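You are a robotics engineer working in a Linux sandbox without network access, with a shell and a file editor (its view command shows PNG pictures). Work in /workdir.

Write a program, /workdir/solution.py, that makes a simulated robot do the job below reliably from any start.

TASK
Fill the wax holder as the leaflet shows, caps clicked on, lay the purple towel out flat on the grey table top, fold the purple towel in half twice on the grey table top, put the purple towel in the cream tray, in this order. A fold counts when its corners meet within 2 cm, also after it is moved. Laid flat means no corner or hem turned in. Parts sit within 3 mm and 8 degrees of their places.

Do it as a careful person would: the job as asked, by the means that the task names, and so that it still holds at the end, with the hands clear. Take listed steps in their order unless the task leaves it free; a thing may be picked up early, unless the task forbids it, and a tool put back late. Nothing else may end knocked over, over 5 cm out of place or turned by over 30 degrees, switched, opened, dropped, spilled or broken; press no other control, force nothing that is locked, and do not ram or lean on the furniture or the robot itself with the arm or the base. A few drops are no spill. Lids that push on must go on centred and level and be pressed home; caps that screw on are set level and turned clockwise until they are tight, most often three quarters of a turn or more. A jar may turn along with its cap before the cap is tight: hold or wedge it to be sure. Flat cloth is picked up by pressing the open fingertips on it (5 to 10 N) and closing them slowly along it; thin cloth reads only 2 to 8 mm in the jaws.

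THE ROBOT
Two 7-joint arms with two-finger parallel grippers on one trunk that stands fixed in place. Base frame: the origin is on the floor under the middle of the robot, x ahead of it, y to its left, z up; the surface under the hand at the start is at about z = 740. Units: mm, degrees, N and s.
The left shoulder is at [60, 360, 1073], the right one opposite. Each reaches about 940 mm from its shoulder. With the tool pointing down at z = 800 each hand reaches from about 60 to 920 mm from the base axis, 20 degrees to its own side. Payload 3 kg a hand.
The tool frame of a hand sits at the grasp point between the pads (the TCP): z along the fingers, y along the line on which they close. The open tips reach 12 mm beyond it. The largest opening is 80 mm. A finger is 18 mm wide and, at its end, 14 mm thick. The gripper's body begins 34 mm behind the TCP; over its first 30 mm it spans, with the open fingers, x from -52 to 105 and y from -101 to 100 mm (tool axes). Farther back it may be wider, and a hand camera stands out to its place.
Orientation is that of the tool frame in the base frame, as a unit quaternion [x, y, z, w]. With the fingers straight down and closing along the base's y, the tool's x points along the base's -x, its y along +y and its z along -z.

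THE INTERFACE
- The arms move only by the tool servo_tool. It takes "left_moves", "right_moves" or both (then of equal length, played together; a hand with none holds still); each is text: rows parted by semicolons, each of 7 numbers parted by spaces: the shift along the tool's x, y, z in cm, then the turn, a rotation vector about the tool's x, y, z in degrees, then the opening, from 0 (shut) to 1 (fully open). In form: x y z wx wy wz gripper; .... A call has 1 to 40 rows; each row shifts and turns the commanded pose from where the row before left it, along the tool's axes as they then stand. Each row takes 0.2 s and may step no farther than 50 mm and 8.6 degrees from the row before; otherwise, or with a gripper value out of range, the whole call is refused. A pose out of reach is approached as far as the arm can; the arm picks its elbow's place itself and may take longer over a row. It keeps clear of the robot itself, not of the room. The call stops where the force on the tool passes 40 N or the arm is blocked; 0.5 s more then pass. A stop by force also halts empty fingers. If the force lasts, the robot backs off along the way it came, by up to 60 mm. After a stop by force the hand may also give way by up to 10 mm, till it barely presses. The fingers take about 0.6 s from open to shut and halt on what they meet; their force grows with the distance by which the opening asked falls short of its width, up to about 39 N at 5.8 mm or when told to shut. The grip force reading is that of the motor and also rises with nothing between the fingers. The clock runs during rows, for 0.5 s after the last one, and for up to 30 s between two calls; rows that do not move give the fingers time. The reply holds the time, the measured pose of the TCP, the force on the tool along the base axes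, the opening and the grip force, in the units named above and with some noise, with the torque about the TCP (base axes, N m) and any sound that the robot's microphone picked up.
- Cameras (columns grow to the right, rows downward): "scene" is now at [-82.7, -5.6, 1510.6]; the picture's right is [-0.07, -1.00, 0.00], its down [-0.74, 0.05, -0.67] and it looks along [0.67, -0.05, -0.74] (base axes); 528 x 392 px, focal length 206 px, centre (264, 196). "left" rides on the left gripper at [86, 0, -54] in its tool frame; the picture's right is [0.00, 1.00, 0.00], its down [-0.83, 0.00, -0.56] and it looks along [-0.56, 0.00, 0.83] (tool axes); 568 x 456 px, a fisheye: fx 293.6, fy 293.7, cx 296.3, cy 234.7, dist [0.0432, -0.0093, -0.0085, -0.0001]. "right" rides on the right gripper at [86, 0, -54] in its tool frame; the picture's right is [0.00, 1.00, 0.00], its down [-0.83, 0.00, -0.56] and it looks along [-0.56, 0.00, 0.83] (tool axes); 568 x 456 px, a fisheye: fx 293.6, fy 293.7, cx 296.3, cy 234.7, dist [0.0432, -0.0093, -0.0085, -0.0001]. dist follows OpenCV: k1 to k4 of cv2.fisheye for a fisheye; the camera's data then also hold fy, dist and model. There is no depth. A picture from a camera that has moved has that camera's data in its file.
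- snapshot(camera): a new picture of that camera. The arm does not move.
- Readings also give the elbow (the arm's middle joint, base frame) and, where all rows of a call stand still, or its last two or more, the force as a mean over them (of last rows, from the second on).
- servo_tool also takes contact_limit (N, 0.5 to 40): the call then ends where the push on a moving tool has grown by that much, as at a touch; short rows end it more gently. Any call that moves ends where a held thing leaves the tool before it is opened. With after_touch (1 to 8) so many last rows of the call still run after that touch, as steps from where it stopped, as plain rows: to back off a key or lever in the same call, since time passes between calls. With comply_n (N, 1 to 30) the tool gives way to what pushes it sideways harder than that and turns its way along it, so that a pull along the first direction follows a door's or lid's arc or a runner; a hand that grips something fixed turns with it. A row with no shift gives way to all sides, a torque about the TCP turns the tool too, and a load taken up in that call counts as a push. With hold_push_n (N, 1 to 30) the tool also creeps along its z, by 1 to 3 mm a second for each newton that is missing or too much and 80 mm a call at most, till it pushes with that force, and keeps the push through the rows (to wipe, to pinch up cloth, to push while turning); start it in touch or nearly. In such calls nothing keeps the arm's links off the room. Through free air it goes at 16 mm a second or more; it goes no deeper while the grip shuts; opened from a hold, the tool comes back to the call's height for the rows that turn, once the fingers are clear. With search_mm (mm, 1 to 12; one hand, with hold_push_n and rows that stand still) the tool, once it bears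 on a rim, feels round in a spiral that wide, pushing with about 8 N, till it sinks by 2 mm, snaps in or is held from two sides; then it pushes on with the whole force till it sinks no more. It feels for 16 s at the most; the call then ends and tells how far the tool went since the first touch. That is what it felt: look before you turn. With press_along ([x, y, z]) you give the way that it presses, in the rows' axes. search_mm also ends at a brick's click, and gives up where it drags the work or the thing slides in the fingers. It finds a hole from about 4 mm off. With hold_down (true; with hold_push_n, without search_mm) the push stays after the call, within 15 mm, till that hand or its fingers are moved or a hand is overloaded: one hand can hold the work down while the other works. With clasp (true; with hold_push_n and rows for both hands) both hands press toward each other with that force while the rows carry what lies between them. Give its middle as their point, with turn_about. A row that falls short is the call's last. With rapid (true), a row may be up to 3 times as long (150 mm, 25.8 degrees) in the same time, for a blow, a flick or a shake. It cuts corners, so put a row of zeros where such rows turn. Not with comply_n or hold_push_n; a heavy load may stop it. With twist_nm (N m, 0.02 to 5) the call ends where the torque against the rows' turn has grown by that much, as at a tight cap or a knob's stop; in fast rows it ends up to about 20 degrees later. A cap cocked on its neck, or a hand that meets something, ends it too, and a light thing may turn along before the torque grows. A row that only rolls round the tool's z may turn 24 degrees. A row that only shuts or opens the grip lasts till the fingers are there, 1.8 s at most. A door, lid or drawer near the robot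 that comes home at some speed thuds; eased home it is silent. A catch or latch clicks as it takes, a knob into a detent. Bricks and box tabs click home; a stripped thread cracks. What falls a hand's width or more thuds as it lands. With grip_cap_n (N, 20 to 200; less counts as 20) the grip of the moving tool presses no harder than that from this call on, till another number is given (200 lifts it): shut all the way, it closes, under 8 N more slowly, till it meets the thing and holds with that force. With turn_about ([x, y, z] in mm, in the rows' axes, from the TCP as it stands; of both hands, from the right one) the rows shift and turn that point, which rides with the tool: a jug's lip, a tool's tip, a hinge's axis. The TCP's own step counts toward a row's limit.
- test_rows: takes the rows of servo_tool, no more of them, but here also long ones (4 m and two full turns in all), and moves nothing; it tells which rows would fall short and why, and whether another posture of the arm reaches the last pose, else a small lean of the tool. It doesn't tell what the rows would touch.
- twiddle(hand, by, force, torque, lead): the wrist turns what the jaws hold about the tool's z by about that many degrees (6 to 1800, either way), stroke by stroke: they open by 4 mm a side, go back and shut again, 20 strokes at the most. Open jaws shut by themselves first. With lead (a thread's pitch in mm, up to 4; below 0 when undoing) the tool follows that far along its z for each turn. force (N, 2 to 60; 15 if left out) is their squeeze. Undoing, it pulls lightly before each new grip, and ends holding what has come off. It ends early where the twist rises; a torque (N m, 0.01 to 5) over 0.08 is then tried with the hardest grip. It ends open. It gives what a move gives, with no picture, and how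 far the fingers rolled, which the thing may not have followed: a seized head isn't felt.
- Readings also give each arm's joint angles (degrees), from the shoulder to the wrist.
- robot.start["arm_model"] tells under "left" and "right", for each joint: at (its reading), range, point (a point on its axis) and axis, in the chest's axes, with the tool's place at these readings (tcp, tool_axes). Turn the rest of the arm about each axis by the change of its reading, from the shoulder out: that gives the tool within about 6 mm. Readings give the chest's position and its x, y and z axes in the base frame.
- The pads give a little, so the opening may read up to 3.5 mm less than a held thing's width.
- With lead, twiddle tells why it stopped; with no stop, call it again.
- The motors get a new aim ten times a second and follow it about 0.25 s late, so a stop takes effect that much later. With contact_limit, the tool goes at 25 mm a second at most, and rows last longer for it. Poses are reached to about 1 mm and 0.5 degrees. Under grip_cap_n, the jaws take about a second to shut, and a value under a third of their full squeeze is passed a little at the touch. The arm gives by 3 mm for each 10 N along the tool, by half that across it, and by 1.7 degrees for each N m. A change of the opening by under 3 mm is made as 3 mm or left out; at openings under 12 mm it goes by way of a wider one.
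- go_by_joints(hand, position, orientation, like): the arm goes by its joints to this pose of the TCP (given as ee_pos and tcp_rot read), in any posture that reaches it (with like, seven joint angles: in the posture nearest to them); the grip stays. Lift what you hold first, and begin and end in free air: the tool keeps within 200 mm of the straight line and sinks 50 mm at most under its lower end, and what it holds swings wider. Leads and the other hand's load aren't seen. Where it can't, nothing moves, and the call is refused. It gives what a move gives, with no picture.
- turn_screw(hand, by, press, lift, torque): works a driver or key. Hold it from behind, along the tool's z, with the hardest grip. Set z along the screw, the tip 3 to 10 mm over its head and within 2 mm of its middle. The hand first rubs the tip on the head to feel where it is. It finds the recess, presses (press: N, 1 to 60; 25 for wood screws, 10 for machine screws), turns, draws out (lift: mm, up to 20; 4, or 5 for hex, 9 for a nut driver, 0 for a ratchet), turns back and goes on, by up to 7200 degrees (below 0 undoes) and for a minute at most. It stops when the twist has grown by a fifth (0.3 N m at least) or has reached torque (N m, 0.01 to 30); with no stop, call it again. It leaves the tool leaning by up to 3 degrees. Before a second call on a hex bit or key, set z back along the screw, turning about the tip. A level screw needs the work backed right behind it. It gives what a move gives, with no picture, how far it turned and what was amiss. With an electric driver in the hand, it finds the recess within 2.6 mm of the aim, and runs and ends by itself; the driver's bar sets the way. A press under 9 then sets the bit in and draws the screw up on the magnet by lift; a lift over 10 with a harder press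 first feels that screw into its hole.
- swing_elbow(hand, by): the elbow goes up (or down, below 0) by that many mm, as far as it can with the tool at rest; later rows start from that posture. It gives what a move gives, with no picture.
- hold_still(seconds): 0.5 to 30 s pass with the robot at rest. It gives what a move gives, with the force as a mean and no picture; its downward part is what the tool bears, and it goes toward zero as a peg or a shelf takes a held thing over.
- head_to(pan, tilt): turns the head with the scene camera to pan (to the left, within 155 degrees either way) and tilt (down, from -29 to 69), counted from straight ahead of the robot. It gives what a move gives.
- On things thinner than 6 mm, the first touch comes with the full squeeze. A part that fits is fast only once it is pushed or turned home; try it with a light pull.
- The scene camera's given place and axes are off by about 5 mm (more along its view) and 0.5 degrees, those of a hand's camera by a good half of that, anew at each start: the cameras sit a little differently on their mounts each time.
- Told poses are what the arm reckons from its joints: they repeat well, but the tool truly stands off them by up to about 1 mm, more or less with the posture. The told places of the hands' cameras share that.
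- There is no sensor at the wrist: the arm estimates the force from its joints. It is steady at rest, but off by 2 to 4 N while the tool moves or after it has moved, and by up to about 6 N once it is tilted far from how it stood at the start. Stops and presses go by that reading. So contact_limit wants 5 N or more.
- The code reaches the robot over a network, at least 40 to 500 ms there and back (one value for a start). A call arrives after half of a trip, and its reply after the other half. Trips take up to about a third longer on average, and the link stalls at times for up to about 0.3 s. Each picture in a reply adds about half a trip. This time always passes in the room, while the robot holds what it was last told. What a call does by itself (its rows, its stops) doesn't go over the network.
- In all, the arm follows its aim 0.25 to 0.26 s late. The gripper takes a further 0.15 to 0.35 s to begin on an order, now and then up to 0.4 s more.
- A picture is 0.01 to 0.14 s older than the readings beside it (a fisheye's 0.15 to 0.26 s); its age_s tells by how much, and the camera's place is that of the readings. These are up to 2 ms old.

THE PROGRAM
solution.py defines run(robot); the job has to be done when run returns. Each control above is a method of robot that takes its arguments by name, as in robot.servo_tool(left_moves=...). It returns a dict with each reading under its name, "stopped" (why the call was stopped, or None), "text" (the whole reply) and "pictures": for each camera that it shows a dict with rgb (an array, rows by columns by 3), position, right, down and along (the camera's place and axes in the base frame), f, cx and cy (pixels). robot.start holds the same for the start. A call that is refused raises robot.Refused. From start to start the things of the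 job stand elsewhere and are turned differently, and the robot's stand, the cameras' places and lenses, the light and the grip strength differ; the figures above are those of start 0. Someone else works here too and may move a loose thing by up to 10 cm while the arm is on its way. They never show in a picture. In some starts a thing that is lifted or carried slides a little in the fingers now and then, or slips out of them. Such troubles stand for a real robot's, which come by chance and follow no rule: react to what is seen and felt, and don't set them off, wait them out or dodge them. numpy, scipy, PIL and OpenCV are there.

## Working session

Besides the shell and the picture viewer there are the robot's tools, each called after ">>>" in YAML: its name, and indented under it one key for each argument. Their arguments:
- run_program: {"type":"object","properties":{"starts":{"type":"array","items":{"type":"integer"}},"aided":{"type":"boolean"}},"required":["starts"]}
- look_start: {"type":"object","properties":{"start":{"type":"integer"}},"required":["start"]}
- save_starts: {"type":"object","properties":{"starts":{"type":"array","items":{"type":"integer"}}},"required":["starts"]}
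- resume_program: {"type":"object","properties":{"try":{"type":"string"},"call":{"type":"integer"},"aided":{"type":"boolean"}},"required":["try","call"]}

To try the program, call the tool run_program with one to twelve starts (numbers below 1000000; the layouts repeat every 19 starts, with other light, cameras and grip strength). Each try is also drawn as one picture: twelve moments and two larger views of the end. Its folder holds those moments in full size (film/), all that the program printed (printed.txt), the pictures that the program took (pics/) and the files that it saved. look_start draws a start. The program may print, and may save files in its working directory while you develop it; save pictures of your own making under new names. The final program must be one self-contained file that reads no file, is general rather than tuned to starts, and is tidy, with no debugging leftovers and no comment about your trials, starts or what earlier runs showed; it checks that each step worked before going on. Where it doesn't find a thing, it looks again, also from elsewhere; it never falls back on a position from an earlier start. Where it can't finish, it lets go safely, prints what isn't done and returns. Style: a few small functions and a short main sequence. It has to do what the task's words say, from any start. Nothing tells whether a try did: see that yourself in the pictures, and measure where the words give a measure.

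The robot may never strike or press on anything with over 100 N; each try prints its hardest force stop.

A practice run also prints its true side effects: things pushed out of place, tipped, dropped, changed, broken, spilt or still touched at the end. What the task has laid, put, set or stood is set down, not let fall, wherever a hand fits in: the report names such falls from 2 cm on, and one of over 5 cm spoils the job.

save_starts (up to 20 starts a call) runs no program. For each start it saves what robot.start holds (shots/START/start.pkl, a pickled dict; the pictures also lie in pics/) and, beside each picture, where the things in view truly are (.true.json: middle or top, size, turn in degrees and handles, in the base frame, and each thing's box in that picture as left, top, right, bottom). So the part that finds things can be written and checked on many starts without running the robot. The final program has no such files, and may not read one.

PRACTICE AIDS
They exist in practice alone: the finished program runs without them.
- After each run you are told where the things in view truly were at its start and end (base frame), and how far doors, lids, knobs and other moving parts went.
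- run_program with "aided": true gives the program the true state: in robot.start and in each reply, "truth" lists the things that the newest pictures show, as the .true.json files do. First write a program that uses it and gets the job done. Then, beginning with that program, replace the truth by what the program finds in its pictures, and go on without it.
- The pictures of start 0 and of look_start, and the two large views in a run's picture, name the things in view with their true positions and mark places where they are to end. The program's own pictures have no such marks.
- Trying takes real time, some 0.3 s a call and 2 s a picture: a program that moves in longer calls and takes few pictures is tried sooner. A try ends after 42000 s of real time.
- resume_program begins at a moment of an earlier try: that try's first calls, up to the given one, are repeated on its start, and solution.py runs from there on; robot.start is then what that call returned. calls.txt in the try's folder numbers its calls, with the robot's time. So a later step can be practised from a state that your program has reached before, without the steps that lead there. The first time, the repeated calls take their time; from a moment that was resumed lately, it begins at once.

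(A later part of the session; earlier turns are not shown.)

View /workdir/dev/a.png

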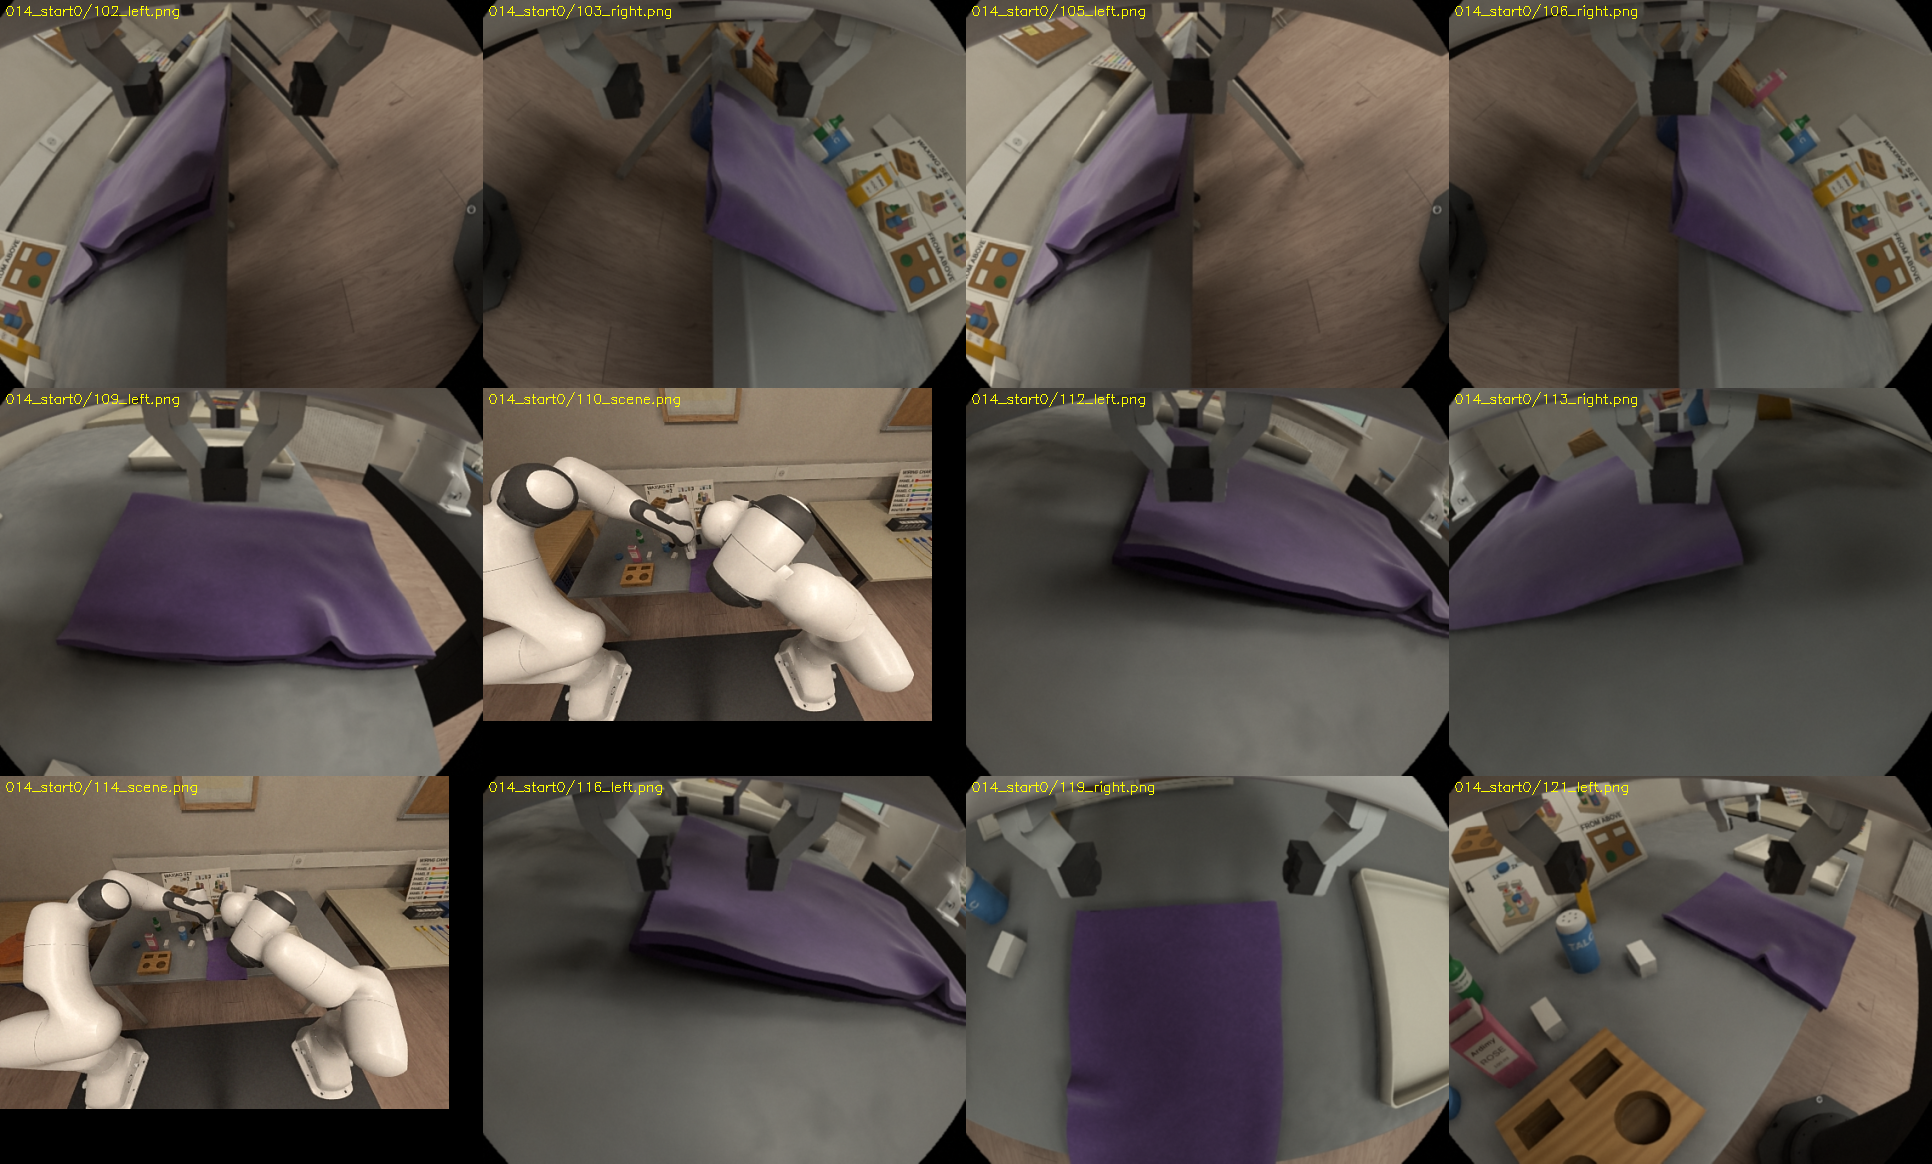

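```bash
cd /workdir && ls -la . dev runs && cat dev/base.py && cat dev/e9.py
```

```text
.:
total 36
drwxr-xr-x  7 agent agent 4096 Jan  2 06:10 .
drwxr-xr-x 22 root  root  4096 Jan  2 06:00 ..
drwxr-xr-x  2 agent agent 4096 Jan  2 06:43 dev
drwxr-xr-x  2 agent agent 4096 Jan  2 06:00 pics
drwxr-xr-x 15 agent agent 4096 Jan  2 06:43 runs
drwxr-xr-x 21 agent agent 4096 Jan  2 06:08 shots
-rw-r--r--  1 agent agent 6787 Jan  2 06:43 solution.py
drwxr-xr-x  3 agent agent 4096 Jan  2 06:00 start0

dev:
total 9092
drwxr-xr-x 2 agent agent    4096 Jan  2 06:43 .
drwxr-xr-x 7 agent agent    4096 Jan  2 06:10 ..
-rw-r--r-- 1 agent agent 2307891 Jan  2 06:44 a.png
-rw-r--r-- 1 agent agent 2221156 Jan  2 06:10 b.png
-rw-r--r-- 1 agent agent    5322 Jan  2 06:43 base.py
-rw-r--r-- 1 agent agent     996 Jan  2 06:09 e1.py
-rw-r--r-- 1 agent agent    1146 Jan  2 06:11 e2.py
-rw-r--r-- 1 agent agent     734 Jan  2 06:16 e3.py
-rw-r--r-- 1 agent agent    1494 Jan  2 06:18 e4.py
-rw-r--r-- 1 agent agent    1684 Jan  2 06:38 e5.py
-rw-r--r-- 1 agent agent    1631 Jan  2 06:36 e6.py
-rw-r--r-- 1 agent agent    1092 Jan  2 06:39 e7.py
-rw-r--r-- 1 agent agent     823 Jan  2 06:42 e8.py
-rw-r--r-- 1 agent agent    1465 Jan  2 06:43 e9.py
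-rw-r--r-- 1 agent agent     993 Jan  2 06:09 m1.py
-rw-r--r-- 1 agent agent 2497924 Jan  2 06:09 sc0.png
-rw-r--r-- 1 agent agent 2213530 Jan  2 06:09 sc10.png
-rw-r--r-- 1 agent agent     788 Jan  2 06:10 sheet.py

runs:
total 60
drwxr-xr-x 15 agent agent 4096 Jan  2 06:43 .
drwxr-xr-x  7 agent agent 4096 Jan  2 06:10 ..
drwxr-xr-x  4 agent agent 4096 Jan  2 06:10 002_start0
drwxr-xr-x  4 agent agent 4096 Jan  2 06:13 003_start0
drwxr-xr-x  4 agent agent 4096 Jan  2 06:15 004_start0
drwxr-xr-x  4 agent agent 4096 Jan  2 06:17 005_start0
drwxr-xr-x  4 agent agent 4096 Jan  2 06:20 006_start0
drwxr-xr-x  4 agent agent 4096 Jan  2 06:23 007_start0
drwxr-xr-x  4 agent agent 4096 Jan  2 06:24 008_start0
drwxr-xr-x  4 agent agent 4096 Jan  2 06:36 009_start0
drwxr-xr-x  4 agent agent 4096 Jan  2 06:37 010_start0
drwxr-xr-x  4 agent agent 4096 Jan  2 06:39 011_start0
drwxr-xr-x  4 agent agent 4096 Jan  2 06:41 012_start0
drwxr-xr-x  4 agent agent 4096 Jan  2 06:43 013_start0
drwxr-xr-x  4 agent agent 4096 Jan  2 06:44 014_start0
import time
VERB = True
import numpy as np, cv2
from scipy.spatial.transform import Rotation as Rot

def down(yaw=0.0, pitch=0.0, roll=0.0):
    """Tool orientation: fingers down, yaw about base z, pitch>0 points the fingers forward."""
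    return (Rot.from_euler('z', yaw, degrees=True) * Rot.from_euler('y', -pitch, degrees=True)
            * Rot.from_euler('x', roll, degrees=True) * Rot.from_quat([0, 1, 0, 0]))

class Bot:
    def __init__(s, robot):
        s.r = robot; s.last = robot.start
        s.grip = {h: min(1, robot.start[h + '_grip_width'] / 80) for h in ('left', 'right')}
    def pose(s, h):
        return np.array(s.last[h + '_ee_pos'], float), Rot.from_quat(s.last[h + '_tcp_rot'])
    def path(s, h, way, step=45, turn=8):
        p, R = s.pose(h); out = []; g = s.grip[h]
        for w in way:
            q = p if w[0] is None else np.array(w[0], float); S = R if w[1] is None else w[1]
            g = w[2] if len(w) > 2 and w[2] is not None else g
            rv = (R.inv() * S).as_rotvec()
            n = int(max(1, np.ceil(np.linalg.norm(q - p) / step), np.ceil(np.degrees(np.linalg.norm(rv)) / turn), w[3] if len(w) > 3 else 1))
            for i in range(1, n + 1):
                out.append((p + (q - p) * i / n, R * Rot.from_rotvec(rv * i / n), g))
            p, R = q, S
        return out
    def text(s, h, path):
        p, R = s.pose(h); rows = []
        for q, S, g in path:
            d = R.inv().apply(q - p) / 10; w = (R.inv() * S).as_rotvec(degrees=True)
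            rows.append(' '.join('%.4f' % v for v in (*d, *w, g))); p, R = q, S
        return '; '.join(rows)
    def go(s, left=None, right=None, step=45, turn=8, **kw):
        paths = {h: s.path(h, w, step, turn) for h, w in (('left', left), ('right', right)) if w}
        n = max(map(len, paths.values()))
        for h in paths: paths[h] += [paths[h][-1]] * (n - len(paths[h]))
        for i in range(0, n, 40):
            t = time.time()
            s.last = s.r.servo_tool(**{h + '_moves': s.text(h, p[i:i + 40]) for h, p in paths.items()}, **kw)
            for h, p in paths.items():
                s.grip[h] = p[min(i + 39, n - 1)][2]
                if VERB: print("go", h, 'n', n, 'aim', np.round(p[min(i + 39, n - 1)][0], 1), 'at', s.last[h + '_ee_pos'], 'F', s.last[h + '_contact_force'], 'w', s.last[h + '_grip_width'], s.last[h + '_gripper_force'], 't', s.last['time'], 'real %.1f' % (time.time() - t), s.last['stopped'], list(s.last.get('pictures', {})))
            if s.last['stopped']: break
        return s.last
    def snap(s, cam):
        t = time.time()
        r = s.r.snapshot(camera=cam)
        s.shot = r

        return r['pictures'][cam]
def thing(reply, name):
    return [t for t in reply['truth'] if t['name'] == name]
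def towel(b, cam='scene'):
    b.snap(cam)
    t = thing(b.shot, 'purple towel')
    if t:
        t = t[0]
        if VERB: print('TOWEL', t['own_corners'], t['lies_open'], t['top_z'], 'outline', t['corners'])
        return np.array(t['own_corners'])
def start_no():
    import os
    return int(os.getcwd().split('start')[-1].split('_')[0])
def unit(v):
    v = np.asarray(v, float); return v / np.linalg.norm(v)
def still(b, hands, g0, g1, n, **kw):
    rows = '; '.join('0 0 0 0 0 0 %.3f' % g for g in np.linspace(g0, g1, n + 1)[1:])
    t = time.time()
    b.last = b.r.servo_tool(**{h + '_moves': rows for h in hands}, **kw)
    for h in hands:
        b.grip[h] = g1
        if VERB: print("still", h, b.last[h + '_ee_pos'], 'F', b.last[h + '_contact_force'], 'w', b.last[h + '_grip_width'], b.last[h + '_gripper_force'], 't', b.last['time'], 'real %.1f' % (time.time() - t), b.last['stopped'])
    extra(b.last)
def extra(r):
    known = ('time', 'left_', 'right_', 'chest', 'head pan', 'left joints', 'right joints', 'stops so far')
    e = [l for l in r['text'].split('\n') if not l.startswith(known)]
    if e: print('   >>', e)
def shut(b, hands, g0, n=3):
    still(b, hands, g0, g0, 3, hold_push_n=7)
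    for k in range(3):
        still(b, hands, g0, 0, n, hold_push_n=7)
        if not b.last['stopped']: break
        g0, n = 0, 1
def turn(yaw=0, pitch=0):
    return down(0, pitch) * down().inv() * down(yaw)
def outline(b):
    return np.array(thing(b.shot, 'purple towel')[0]['corners'])
def side(h, pitch, lean):
    return turn(-90 if h == 'left' else 90, pitch) * Rot.from_euler('y', -lean, degrees=True)
def sort4(o):
    o = o[np.argsort(o[:, 0])]; n = o[:2][np.argsort(o[:2, 1])]; f = o[2:][np.argsort(o[2:, 1])]
    return np.array([f[0], f[1], n[1], n[0]])
def shove(b, y_mid, x_near, z=762):
    towel(b, 'right')
    FR, FL, NL, NR = o = sort4(outline(b)); m = o.mean(0)
    u = unit(((FL + FR) - (NL + NR)) * [1, 1, 0]); v = unit(((FL + NL) - (FR + NR)) * [1, 1, 0])
    ang = (np.degrees(np.arctan2(u[1], u[0])) + np.degrees(np.arctan2(v[1], v[0])) - 90) / 2
    half = ((FL + FR) - (NL + NR)) @ u / 4
    b.go(right=[([m[0], m[1], 850], down(ang), 1), ([m[0], m[1], z + 20], down(ang)), ([m[0], m[1], z], down(ang), None, 3)])
    still(b, ['right'], 1, 1, 3, hold_push_n=4)
    z = b.pose('right')[0][2]
    e = down(-np.sign(ang) * min(6, abs(ang)))
    b.go(right=[([x_near + half, y_mid, z], e, 1, 3)], step=8, turn=6, hold_push_n=4)
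    b.go(right=[([x_near + half, y_mid, 850], e), ([560, -50, 950], down(0, -20), 1)])
def run(robot):
    b = Bot(robot)
    shove(b, -50, 360)
    towel(b, 'right')
    FR, FL, NL, NR = o = sort4(outline(b))
    ay = 28; T = 45; L = 12
    def both(pts, **kw):
        b.go(left=[([p[0], p[2], p[4]], side('left', p[5], L), p[6]) for p in pts], right=[([p[1], p[3], p[4]], side('right', p[5], L), p[6]) for p in pts], **kw)
    yl, yr = NL[1] - ay, NR[1] + ay
    xl, xr = NL[0] + 12, NR[0] + 12
    both([(xl - 70, xr - 70, yl + 40, yr - 40, 900, 20, .7), (xl - 50, xr - 50, yl, yr, 770, T, .7)])
    towel(b, 'left')
    both([(xl, xr, yl, yr, 745, T, .7)], step=10)
    towel(b, 'left'); b.snap('right')
    still(b, ['left', 'right'], .7, 0, 1)
    c = towel(b, 'left'); b.snap('right')
    Xl, Xr = FL[0] - 18, FR[0] - 18
    pts = []
    for a in np.linspace(0, 1, 9)[1:]:
        s = (1 - np.cos(np.pi * a)) / 2 * .5 + a * .5
        pts.append((xl + (Xl - xl) * s, xr + (Xr - xr) * s, yl + a * (FL[1] - ay - yl), yr + a * (FR[1] + ay - yr), 750 + 30 * a + 95 * np.sin(np.pi * a), T - (T + 15) * min(1, 1.3 * a), 0))
    both(pts[:5], step=15); towel(b, 'left'); b.snap('scene')
    both(pts[5:], step=15); towel(b, 'left'); b.snap('right'); b.snap('scene')
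    still(b, ['left', 'right'], 0, 0.4, 1)
    towel(b, 'left')
    p = pts[-1]
    both([(p[0] + 15, p[1] + 15, p[2], p[3], 840, -15, .4)], step=15)
    b.go(left=[([470, 220, 950], down(-50, 10), 1)], right=[([590, -70, 900], down(0, -20), 1)])
    towel(b, 'right'); b.snap('left')
```

```bash
cd /workdir && cat dev/e5.py; cat dev/e8.py 2>/dev/null; cat runs/014_start0/printed.txt | tail -60
```

```text
def run(robot):
    b = Bot(robot)
    c = towel(b)
    FR, FL, NL, NR = c
    ax, ay = 14, 36
    u = unit((NL - NR) * [1, 1, 0])
    pl = NL + [ax, 0, 0] - ay * u; pr = NR + [ax, 0, 0] + ay * u
    RL, RR = down(-90), down(90)
    b.go(left=[([pl[0], pl[1], 900], RL, .6), ([pl[0], pl[1], 780], RL), ([pl[0], pl[1], 758], RL, None, 3)], right=[([pr[0], pr[1], 900], RR, .6), ([pr[0], pr[1], 780], RR), ([pr[0], pr[1], 758], RR, None, 3)])
    shut(b, ['left', 'right'], .6, 1)
    towel(b, 'left'); b.snap('right')
    def both(pts, **kw):
        b.go(left=[([xl, yl, z], down(0, p) * down().inv() * RL) for xl, xr, yl, yr, z, p in pts], right=[([xr, yr, z], down(0, p) * down().inv() * RR) for xl, xr, yl, yr, z, p in pts], **kw)
    yl, yr = pl[1], pr[1]
    x0 = pl[0] - 120
    both([(pl[0], pr[0], yl, yr, 775, 0), (x0, x0, yl, yr, 775, 0)], step=15)
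    c = towel(b, 'left'); FR, FL, NL, NR = c
    b.snap('right')
    print('free', FL[0] - x0, FR[0] - x0)
    xl = FL[0] - (409 - (FL[0] - x0)); xr = FR[0] - (409 - (FR[0] - x0))
    pts = []
    for a in np.linspace(0, 1, 9)[1:]:
        pts.append((x0 + (xl - x0) * a, x0 + (xr - x0) * a, yl + a * (FL[1] - ay - yl), yr + a * (FR[1] + ay - yr), 775 - 5 * a + 110 * np.sin(np.pi * a), 0))
    both(pts[:5], step=18); towel(b, 'left'); b.snap('scene')
    both(pts[5:], step=18); towel(b, 'left'); b.snap('right'); b.snap('scene')
    still(b, ['left', 'right'], 0, 0.4, 1)
    towel(b, 'left'); b.snap('right')
    both([(pts[-1][0] + 10, pts[-1][1] + 10, *pts[-1][2:4], 830, 0)], step=15)
    b.go(left=[([520, 200, 1000], down(0, 0), 1)], right=[([620, -70, 950], down(0, -20), 1)])
    towel(b, 'right'); b.snap('left')
def run(robot):
    b = Bot(robot)
    c = towel(b, 'right')
    FR, FL, NL, NR = o = outline(b)
    m = o.mean(0)
    v = unit(((FL + NL) - (FR + NR)) * [1, 1, 0])
    yaw = np.degrees(np.arctan2(v[1], v[0])) - 90
    b.go(left=[([450, 280, 950], down(-50, 10))], right=[([m[0], m[1], 850], down(yaw), 1), ([m[0], m[1], 785], down(yaw)), ([m[0], m[1], 762], down(yaw), None, 3)])
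    still(b, ['right'], 1, 1, 3, hold_push_n=4)
    z = b.pose('right')[0][2]
    b.go(right=[([m[0], m[1], z], down(90))], turn=6, hold_push_n=4)
    towel(b, 'left'); b.snap('right')
    z = b.pose('right')[0][2]
    b.go(right=[([508, m[1], z], down(90))], step=8, hold_push_n=4)
    towel(b, 'left'); b.snap('right')
    b.go(right=[([508, m[1], 850], down(90)), ([560, -50, 950], down(0, -20), 1)])
    towel(b, 'right'); b.snap('left')
TOWEL [[673.0, 30.0, 743.0], [389.0, 71.0, 743.0], [386.0, 70.0, 752.0], [669.0, 38.0, 758.0]] 0.5 761.0 outline [[669.0, 38.0, 758.0], [386.0, 70.0, 752.0], [356.0, -133.0, 738.0], [648.0, -164.0, 756.0]]
go right n 8 aim [514.8 -47.2 762. ] at [514.3, -46.9, 762.6] F [0.5, -0.7, 0.2] w 80.0 0.1 t 92.0 real 1.8 None []
still right [514.3, -46.7, 760.4] F [0.1, -0.7, 2.3] w 80.0 0.0 t 93.1 real 3.2 None
go right n 3 aim [504.6 -50.  760.4] at [505.3, -49.3, 759.7] F [0.5, -0.2, 3.5] w 80.0 0.0 t 94.3 real 3.2 None []
go right n 6 aim [560. -50. 950.] at [559.4, -51.0, 948.9] F [-0.6, -0.5, -0.5] w 80.0 0.0 t 96.2 real 2.4 None []
TOWEL [[651.0, 45.0, 743.0], [370.0, 56.0, 739.0], [366.0, 56.0, 748.0], [645.0, 53.0, 757.0]] 0.5 767.0 outline [[651.0, -153.0, 757.0], [645.0, 53.0, 757.0], [366.0, 56.0, 748.0], [359.0, -146.0, 741.0]]
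go left n 17 aim [328.  28. 770.] at [326.5, 28.0, 770.7] F [-0.8, 0.6, 0.1] w 55.5 0.1 t 102.7 real 3.6 None []
go right n 17 aim [ 321. -118.  770.] at [318.1, -124.6, 790.3] F [1.1, -1.2, 1.1] w 56.1 0.1 t 102.7 real 3.6 None []
TOWEL [[651.0, 45.0, 743.0], [370.0, 56.0, 739.0], [366.0, 56.0, 748.0], [645.0, 53.0, 757.0]] 0.5 767.0 outline [[651.0, -153.0, 757.0], [645.0, 53.0, 757.0], [366.0, 56.0, 748.0], [359.0, -146.0, 741.0]]
go left n 7 aim [378.  28. 745.] at [335.4, 28.4, 766.5] F [-1.2, 0.1, -0.6] w 55.5 0.0 t 103.6 real 0.5 None []
go right n 7 aim [ 371. -118.  745.] at [318.9, -124.4, 789.3] F [0.9, -0.9, 0.6] w 56.1 0.0 t 103.6 real 0.5 None []
TOWEL [[651.0, 45.0, 743.0], [370.0, 56.0, 739.0], [366.0, 56.0, 748.0], [645.0, 53.0, 757.0]] 0.5 767.0 outline [[651.0, -153.0, 757.0], [645.0, 53.0, 757.0], [366.0, 56.0, 748.0], [359.0, -146.0, 741.0]]
still left [335.1, 28.3, 766.6] F [-1.3, 0.1, -0.4] w 0.0 29.2 t 105.4 real 0.8 None
still right [318.9, -124.4, 789.3] F [0.7, -0.8, 0.6] w 0.0 30.3 t 105.4 real 0.8 None
TOWEL [[651.0, 45.0, 743.0], [370.0, 56.0, 739.0], [366.0, 56.0, 748.0], [645.0, 53.0, 757.0]] 0.5 767.0 outline [[651.0, -153.0, 757.0], [645.0, 53.0, 757.0], [366.0, 56.0, 748.0], [359.0, -146.0, 741.0]]
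go left n 18 aim [541.9  26.1 856.5] at [541.7, 25.6, 856.8] F [-1.0, 0.1, 0.0] w 0.0 29.4 t 110.0 real 2.1 None []
go right n 18 aim [ 543.4 -122.4  856.5] at [542.9, -121.9, 856.8] F [0.0, 0.3, 0.6] w 0.0 30.1 t 110.0 real 2.1 None []
TOWEL [[651.0, 45.0, 743.0], [370.0, 56.0, 739.0], [366.0, 56.0, 748.0], [645.0, 53.0, 757.0]] 0.5 767.0 outline [[651.0, -153.0, 757.0], [645.0, 53.0, 757.0], [366.0, 56.0, 748.0], [359.0, -146.0, 741.0]]
go left n 9 aim [627.  25. 780.] at [627.9, 25.7, 779.5] F [-1.9, -0.9, 0.5] w 0.0 29.6 t 112.8 real 1.2 None []
go right n 9 aim [ 633. -125.  780.] at [634.1, -125.9, 780.2] F [-1.0, -0.9, -0.3] w 0.0 30.1 t 112.8 real 1.2 None []
TOWEL [[651.0, 45.0, 743.0], [370.0, 56.0, 739.0], [366.0, 56.0, 748.0], [645.0, 53.0, 757.0]] 0.5 767.0 outline [[651.0, -153.0, 757.0], [645.0, 53.0, 757.0], [366.0, 56.0, 748.0], [359.0, -146.0, 741.0]]
still left [627.8, 25.7, 779.7] F [-1.8, -0.9, 0.7] w 31.9 0.0 t 114.3 real 0.7 None
still right [633.7, -125.7, 780.2] F [-1.1, -0.6, -0.1] w 31.9 0.0 t 114.3 real 0.7 None
TOWEL [[651.0, 45.0, 743.0], [370.0, 56.0, 739.0], [366.0, 56.0, 748.0], [645.0, 53.0, 757.0]] 0.5 767.0 outline [[651.0, -153.0, 757.0], [645.0, 53.0, 757.0], [366.0, 56.0, 748.0], [359.0, -146.0, 741.0]]
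go left n 5 aim [642.  25. 840.] at [641.5, 25.3, 839.8] F [-1.0, -0.2, -0.5] w 31.9 0.1 t 116.0 real 0.9 None []
go right n 5 aim [ 648. -125.  840.] at [648.1, -124.7, 839.8] F [0.4, -1.3, -0.2] w 31.9 0.1 t 116.0 real 0.9 None []
go left n 12 aim [470. 220. 950.] at [470.6, 219.9, 949.7] F [-1.2, -0.8, -0.2] w 79.7 0.0 t 119.0 real 1.3 None []
go right n 12 aim [590. -70. 900.] at [589.9, -70.5, 900.0] F [-0.3, -1.1, -0.2] w 80.0 0.0 t 119.0 real 1.3 None []
TOWEL [[651.0, 45.0, 743.0], [370.0, 56.0, 739.0], [366.0, 56.0, 748.0], [645.0, 53.0, 757.0]] 0.5 767.0 outline [[651.0, -153.0, 757.0], [645.0, 53.0, 757.0], [366.0, 56.0, 748.0], [359.0, -146.0, 741.0]]
```

View /workdir/start0/pics/000_scene.png

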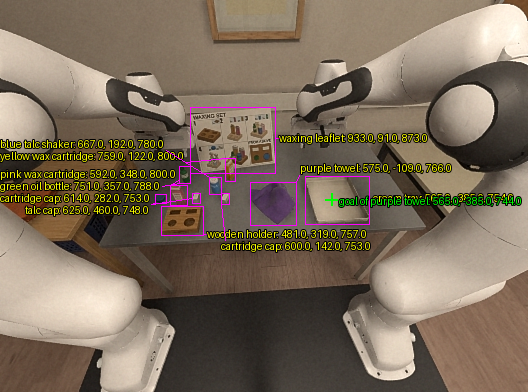

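```bash
cd /workdir && ls runs/014_start0 runs/014_start0/film runs/002_start0/pics; cat runs/014_start0/calls.txt | cut -c1-150 | tail -50; python3 -c "
import pickle,pprint
s=pickle.load(open('shots/0/start.pkl','rb'))
pprint.pprint(s['arm_model'])
print([k for k in s])
"; cat shots/0/pics/000_scene.true.json
```

```text
runs/002_start0/pics:
000_left.json
000_left.png
000_right.json
000_right.png
000_scene.json
000_scene.png
002_left.json
002_left.png
004_left.json
004_left.png
006_left.json
006_left.png
009_left.json
009_left.png
011_left.json
011_left.png
013_left.json
013_left.png
014_right.json
014_right.png
017_left.json
017_left.png
019_left.json
019_left.png

runs/014_start0:
calls.txt
film
film.png
pics
printed.txt
solution.py

runs/014_start0/film:
00_76s.png
01_83s.png
02_89s.png
03_89s.png
04_96s.png
05_103s.png
06_110s.png
07_110s.png
08_113s.png
09_113s.png
10_119s.png
11_119s.png
48 69.7 s servo_tool
49 69.7 s snapshot
50 69.8 s snapshot
51 70.0 s snapshot
52 71.2 s servo_tool
53 71.3 s snapshot
54 71.4 s snapshot
55 73.0 s servo_tool
56 76.0 s servo_tool
57 76.0 s snapshot
58 76.2 s snapshot
59 76.3 s snapshot
60 78.5 s servo_tool
61 79.7 s servo_tool
62 83.2 s servo_tool
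63 83.3 s snapshot
64 83.5 s snapshot
65 85.7 s servo_tool
66 85.7 s snapshot
67 85.8 s snapshot
68 89.5 s servo_tool
69 89.5 s snapshot
70 89.7 s snapshot
71 89.8 s snapshot
72 92.0 s servo_tool
73 93.1 s servo_tool
74 94.3 s servo_tool
75 96.2 s servo_tool
76 96.3 s snapshot
77 102.7 s servo_tool
78 102.8 s snapshot
79 103.6 s servo_tool
80 103.7 s snapshot
81 103.8 s snapshot
82 105.4 s servo_tool
83 105.5 s snapshot
84 105.6 s snapshot
85 110.0 s servo_tool
86 110.0 s snapshot
87 110.2 s snapshot
88 112.8 s servo_tool
89 112.9 s snapshot
90 113.0 s snapshot
91 113.1 s snapshot
92 114.3 s servo_tool
93 114.4 s snapshot
94 116.0 s servo_tool
95 119.0 s servo_tool
96 119.1 s snapshot
97 119.2 s snapshot
{'left': {'at': [5.06, 3.5, -0.17, 122.6, 0.02, 53.87, 4.88],
          'axis': [[0.0, 0.0, -1.0],
                   [0.0882, 0.9961, 0.0],
                   [-0.0609, 0.0054, -0.9981],
                   [0.0852, 0.9964, 0.0002],
                   [-0.805, 0.0687, 0.5893],
                   [0.085, 0.9964, -0.0002],
                   [-0.0005, 0.0002, 1.0]],
          'point': [[60.0, 360.0, 0.0],
                    [60.0, 360.0, 0.0],
                    [79.2, 358.3, 315.4],
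                    [161.3, 351.3, 310.4],
                    [518.8, 320.7, 150.7],
                    [518.8, 320.7, 150.7],
                    [606.6, 313.2, 43.8]],
          'range': [[-164.0, 164.0],
                    [-99.0, 99.0],
                    [-164.0, 164.0],
                    [6.0, 174.0],
                    [-164.0, 164.0],
                    [-33.0, 179.0],
                    [-209.0, 119.0]],
          'slides': [False, False, False, False, False, False, False],
          'tcp': [606.6, 313.2, -56.2],
          'tool_axes': [[-1.0, -0.0001, -0.0005],
                        [-0.0001, 1.0, -0.0002],
                        [0.0005, -0.0002, -1.0]]},
 'right': {'at': [6.75, 2.91, 5.03, 119.83, -0.31, 57.31, 11.92],
           'axis': [[0.0, 0.0, 1.0],
                    [-0.1176, 0.9931, 0.0],
                    [0.0504, 0.006, 0.9987],
                    [-0.2041, 0.9789, 0.0045],
                    [0.823, 0.174, -0.5407],
                    [-0.207, 0.9783, -0.0002],
                    [-0.0007, -0.0003, -1.0]],
           'point': [[60.0, -360.0, 0.0],
                     [60.0, -360.0, 0.0],
                     [75.9, -358.1, 315.6],
                     [156.6, -341.3, 311.4],
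                     [516.4, -265.6, 173.2],
                     [516.4, -265.6, 173.2],
                     [602.4, -247.5, 66.1]],
           'range': [[-164.0, 164.0],
                     [-99.0, 99.0],
                     [-164.0, 164.0],
                     [6.0, 174.0],
                     [-164.0, 164.0],
                     [-33.0, 179.0],
                     [-209.0, 119.0]],
           'slides': [False, False, False, False, False, False, False],
           'tcp': [602.3, -247.5, -33.9],
           'tool_axes': [[-1.0, -0.0004, 0.0007],
                         [-0.0004, 1.0, -0.0003],
                         [-0.0007, -0.0003, -1.0]]}}
['stopped', 'text', 'time', 'left_ee_pos', 'left_tcp_rot', 'left_contact_force', 'left_ft_torque', 'left_grip_width', 'left_gripper_force', 'left_joint angles', 'left_elbow', 'right_ee_pos', 'right_tcp_rot', 'right_contact_force', 'right_ft_torque', 'right_grip_width', 'right_gripper_force', 'right_joint angles', 'right_elbow', 'chest position', 'chest axes', 'head pan, tilt', 'pictures', 'arm_model']
{"time_s": 0.0, "things": [{"name": "wooden holder", "centre": [481.0, 319.0, 757.0], "size": [148.0, 124.0, 34.0], "yaw": -90.0, "tilt": 0, "foot_top_z": [740.0, 774.0], "box": [161, 206, 203, 235]}, {"name": "yellow wax cartridge", "centre": [759.0, 122.0, 800.0], "size": [44.0, 23.0, 120.0], "yaw": 152.0, "tilt": 0, "foot_top_z": [740.0, 860.0], "box": [225, 158, 235, 181]}, {"name": "pink wax cartridge", "centre": [592.0, 348.0, 800.0], "size": [44.0, 23.0, 120.0], "yaw": -95.0, "tilt": 0, "foot_top_z": [740.0, 860.0], "box": [170, 185, 187, 205]}, {"name": "green oil bottle", "centre": [751.0, 357.0, 788.0], "size": [34.0, 34.0, 96.0], "yaw": -103.0, "tilt": 0, "foot_top_z": [740.0, 836.0], "box": [179, 166, 190, 183]},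 {"name": "blue talc shaker", "centre": [667.0, 192.0, 780.0], "size": [44.0, 44.0, 81.0], "yaw": 85.0, "tilt": 0, "foot_top_z": [740.0, 821.0], "box": [209, 177, 221, 194]}, {"name": "cartridge cap", "centre": [614.0, 282.0, 753.0], "size": [44.0, 23.0, 26.0], "yaw": -4.0, "tilt": 0, "foot_top_z": [740.0, 766.0], "box": [192, 193, 200, 203]}, {"name": "cartridge cap", "centre": [600.0, 142.0, 753.0], "size": [44.0, 23.0, 26.0], "yaw": -19.0, "tilt": 0, "foot_top_z": [740.0, 766.0], "box": [221, 193, 229, 204]}, {"name": "talc cap", "centre": [625.0, 460.0, 748.0], "size": [44.0, 44.0, 17.0], "yaw": -159.0, "tilt": 0, "foot_top_z": [740.0, 757.0], "box": [155, 194, 166, 203]}, {"name": "purple towel", "centre": [575.0, -109.0, 766.0], "corners": [[671.0, -133.0, 756.0], [653.0, 21.0, 756.0], [438.0, -98.0, 744.0], [531.0, -189.0, 771.0]], "top_z": 827.0, "own_corners": [[517.0, -181.0, 743.0], [609.0, -105.0, 742.0], [653.0, 21.0, 756.0], [438.0, -98.0, 744.0]], "lies_open": 0.27, "box": [250, 182, 296, 225]}, {"name": "grey table top", "top": [760.0, -50.0, 740.0], "size": [1380.0, 730.0], "yaw": -90.0}, {"name": "cream tray inside", "top": [565.0, -385.0, 744.0], "size": [229.0, 269.0], "yaw": -90.0}, {"name": "cream tray", "centre": [565.0, -385.0, 754.0], "size": [235.0, 275.0, 28.0], "yaw": -90.0, "tilt": 0, "foot_top_z": [740.0, 768.0], "box": [305, 176, 369, 224]}, {"name": "waxing leaflet", "centre": [933.0, 91.0, 873.0], "size": [420.0, 193.0, 265.0], "yaw": -82.0, "tilt": 0, "foot_top_z": [740.0, 1005.0], "box": [190, 107, 275, 173]}]}
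```

```bash
cd /workdir && cat dev/e6.py dev/e7.py; cut -c1-260 runs/012_start0/printed.txt | tail -30; cat dev/sheet.py
```

```text
def run(robot):
    global VERB
    VERB = False
    b = Bot(robot)
    b.go(left=[([450, 300, 1000], down(0))], right=[([600, -200, 900], down(0))])
    k = 0
    for d, w, n in [(12, 44, 1), (15, 50, 1), (15, 50, 5), (28, 44, 1), (10, 60, 1)]:
      for rep in range(4):
        c = towel(b, 'right')
        if c is None: c = towel(b)
        FR, FL, NL, NR = c
        A, B = (FR, NR) if k % 2 else (NR, FR); k += 1
        u = unit((B - A) * [1, 1, 0]); v = unit(((FL + NL) - (FR + NR)) * [1, 1, 0])
        along = 30 + 5 * rep
        p = A + along * u + d * v
        R = down(np.degrees(np.arctan2(v[1], v[0])) - 90)
        b.go(right=[([p[0], p[1], 800], R, w / 80), ([p[0], p[1], 758], R, None, 4)])
        shut(b, ['right'], w / 80, n)
        w0, f0, z0 = b.last['right_grip_width'], b.last['right_gripper_force'], b.last['right_ee_pos'][2]
        q = p - v * np.clip(A[1] + 200 + 5, -10, 20)
        b.go(right=[([p[0], p[1], 795], R, 0), ([q[0], q[1], 795], R, 0)], step=20)
        c2 = towel(b, 'right'); A2 = c2[0 if A is FR else 3]
        w1, f1 = b.last['right_grip_width'], b.last['right_gripper_force']
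        rel = A2 - b.pose('right')[0]
        b.go(right=[([q[0], q[1], 764], R, 0), (None, None, .4), (None, None, .4), ([q[0], q[1], 830], R, .4)], step=20)
        c3 = towel(b, 'right'); A3 = c3[0 if A is FR else 3]
        print('d %d w %d n %d along %d | z %.1f w %.1f f %.0f | lifted w %.1f f %.0f corner rel u %.0f v %.0f z %.0f | after: v rel tcp %.0f z %.0f y %.0f' % (d, w, n, along, z0, w0, f0, w1, f1, rel @ u, rel @ v, rel[2], (A3 - q) @ v, A3[2], A3[1]))
        if A3[1] < -235: return
def run(robot):
    b = Bot(robot)
    c = towel(b, 'right')
    o = np.array(thing(b.shot, 'purple towel')[0]['corners'])
    FR, FL, NL, NR = o
    v = unit(((FL + NL) - (FR + NR)) * [1, 1, 0])
    yaw = np.degrees(np.arctan2(v[1], v[0])) - 90
    R = down(yaw)
    p = (FR + NR) / 2 + 12 * v; q = (FL + NL) / 2 - 36 * v
    b.go(left=[([450, 280, 950], down(-50, 10))], right=[([p[0], p[1], 850], R, .7), ([p[0], p[1], 785], R), ([p[0], p[1], 764], R, None, 3)])
    shut(b, ['right'], .7, 1)
    towel(b, 'right')
    pts = []
    for a in np.linspace(0, 1, 9)[1:]:
        m = p + (q - p) * a; m[2] = 765 + 20 * a + 100 * np.sin(np.pi * a); pts.append((m, R))
    b.go(right=pts[:2], step=15); towel(b, 'right'); b.snap('left')
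    b.go(right=pts[2:5], step=15); towel(b, 'right'); b.snap('left')
    b.go(right=pts[5:], step=15); towel(b, 'right'); b.snap('left')
    still(b, ['right'], 0, 0.5, 1)
    towel(b, 'right')
    m = pts[-1][0] + 10 * v; m[2] = 850
    b.go(right=[(m, R)], step=15)
    b.go(right=[([600, -20, 900], down(0, -20), 1)])
    towel(b, 'right'); b.snap('left')
TOWEL [[670.0, -195.0, 743.0], [660.0, 101.0, 743.0], [659.0, 103.0, 752.0], [677.0, -192.0, 757.0]] 0.51 758.0 outline [[677.0, -192.0, 757.0], [659.0, 103.0, 752.0], [454.0, 95.0, 745.0], [472.0, -200.0, 758.0]]
go left n 9 aim [450. 280. 950.] at [449.7, 280.0, 950.0] F [-0.6, -1.2, 0.4] w 79.7 0.1 t 78.7 real 1.6 None []
go right n 9 aim [ 573.8 -184.   764. ] at [573.6, -183.1, 764.7] F [-0.4, -0.8, 0.7] w 56.1 0.0 t 78.7 real 1.6 None []
still right [574.1, -182.9, 758.8] F [-1.3, -1.7, 3.0] w 55.8 0.1 t 79.8 real 2.0 None
still right [574.4, -182.4, 758.1] F [0.1, 0.8, 6.8] w 5.6 7.3 t 85.4 real 10.7 None
TOWEL [[672.0, -214.0, 743.0], [660.0, 80.0, 743.0], [659.0, 82.0, 752.0], [669.0, -213.0, 761.0]] 0.5 764.0 outline [[672.0, -214.0, 743.0], [659.0, 82.0, 752.0], [458.0, 73.0, 745.0], [483.0, -222.0, 760.0]]
go right n 8 aim [ 570.  -122.2  840.7] at [569.7, -123.4, 836.1] F [0.9, -0.9, -1.3] w 5.6 7.5 t 87.7 real 6.5 None []
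TOWEL [[672.0, -214.0, 743.0], [660.0, 80.0, 743.0], [660.0, 82.0, 752.0], [618.0, -188.0, 798.0]] 0.48 842.0 outline [[672.0, -214.0, 743.0], [660.0, 82.0, 752.0], [458.0, 73.0, 745.0], [525.0, -217.0, 758.0]]
go right n 9 aim [564.3 -29.6 869.9] at [565.4, -29.2, 870.0] F [0.1, -1.1, 0.3] w 5.6 7.8 t 90.3 real 5.9 None []
TOWEL [[672.0, -214.0, 743.0], [660.0, 80.0, 743.0], [660.0, 82.0, 752.0], [594.0, -96.0, 827.0]] 0.41 875.0 outline [[672.0, -214.0, 743.0], [660.0, 82.0, 752.0], [458.0, 73.0, 745.0], [476.0, -81.0, 768.0]]
go right n 10 aim [558.7  63.1 785. ] at [557.6, 62.7, 785.4] F [0.4, -0.1, 0.1] w 5.6 7.3 t 93.1 real 5.4 None []
TOWEL [[698.0, -153.0, 747.0], [660.0, 80.0, 743.0], [660.0, 82.0, 752.0], [603.0, -10.0, 769.0]] 0.35 791.0 outline [[698.0, -153.0, 747.0], [660.0, 82.0, 752.0], [458.0, 73.0, 745.0], [466.0, -55.0, 750.0]]
still right [557.6, 62.7, 785.6] F [0.4, 0.2, 0.2] w 39.4 0.0 t 94.6 real 1.9 None
TOWEL [[698.0, -153.0, 748.0], [660.0, 80.0, 743.0], [660.0, 82.0, 751.0], [609.0, -8.0, 768.0]] 0.35 794.0 outline [[698.0, -153.0, 748.0], [660.0, 82.0, 751.0], [458.0, 73.0, 745.0], [466.0, -56.0, 749.0]]
go right n 5 aim [558.1  73.  850. ] at [558.0, 73.5, 850.1] F [0.2, -0.5, -0.2] w 39.4 0.2 t 96.3 real 2.8 None []
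go right n 3 aim [600. -20. 900.] at [599.8, -19.4, 900.0] F [-1.3, -0.7, 0.4] w 79.4 0.1 t 97.4 real 0.8 None []
TOWEL [[698.0, -153.0, 748.0], [660.0, 80.0, 743.0], [659.0, 82.0, 752.0], [600.0, -5.0, 767.0]] 0.35 796.0 outline [[698.0, -153.0, 748.0], [659.0, 82.0, 752.0], [458.0, 73.0, 745.0], [466.0, -56.0, 749.0]]
import sys, glob, numpy as np, cv2
from PIL import Image
# usage: sheet.py out cols scale rot files...
out, cols, sc, rot = sys.argv[1], int(sys.argv[2]), float(sys.argv[3]), int(sys.argv[4])
ims=[]
for f in sys.argv[5:]:
    im=np.array(Image.open(f).convert('RGB'))
    if rot and 'scene' not in f: im=im[::-1,::-1].copy()
    im=cv2.resize(im,None,fx=sc,fy=sc,interpolation=cv2.INTER_CUBIC if sc>1 else cv2.INTER_AREA)
    cv2.putText(im,'/'.join(f.split('/')[-3:]).replace('/pics',''),(5,15),0,0.45,(255,255,0),1)
    ims.append(im)
H=max(i.shape[0] for i in ims); W=max(i.shape[1] for i in ims)
rows=-(-len(ims)//cols)
S=np.zeros((H*rows,W*cols,3),np.uint8)
for k,im in enumerate(ims): S[k//cols*H:k//cols*H+im.shape[0],k%cols*W:k%cols*W+im.shape[1]]=im
Image.fromarray(S).save(out)
```

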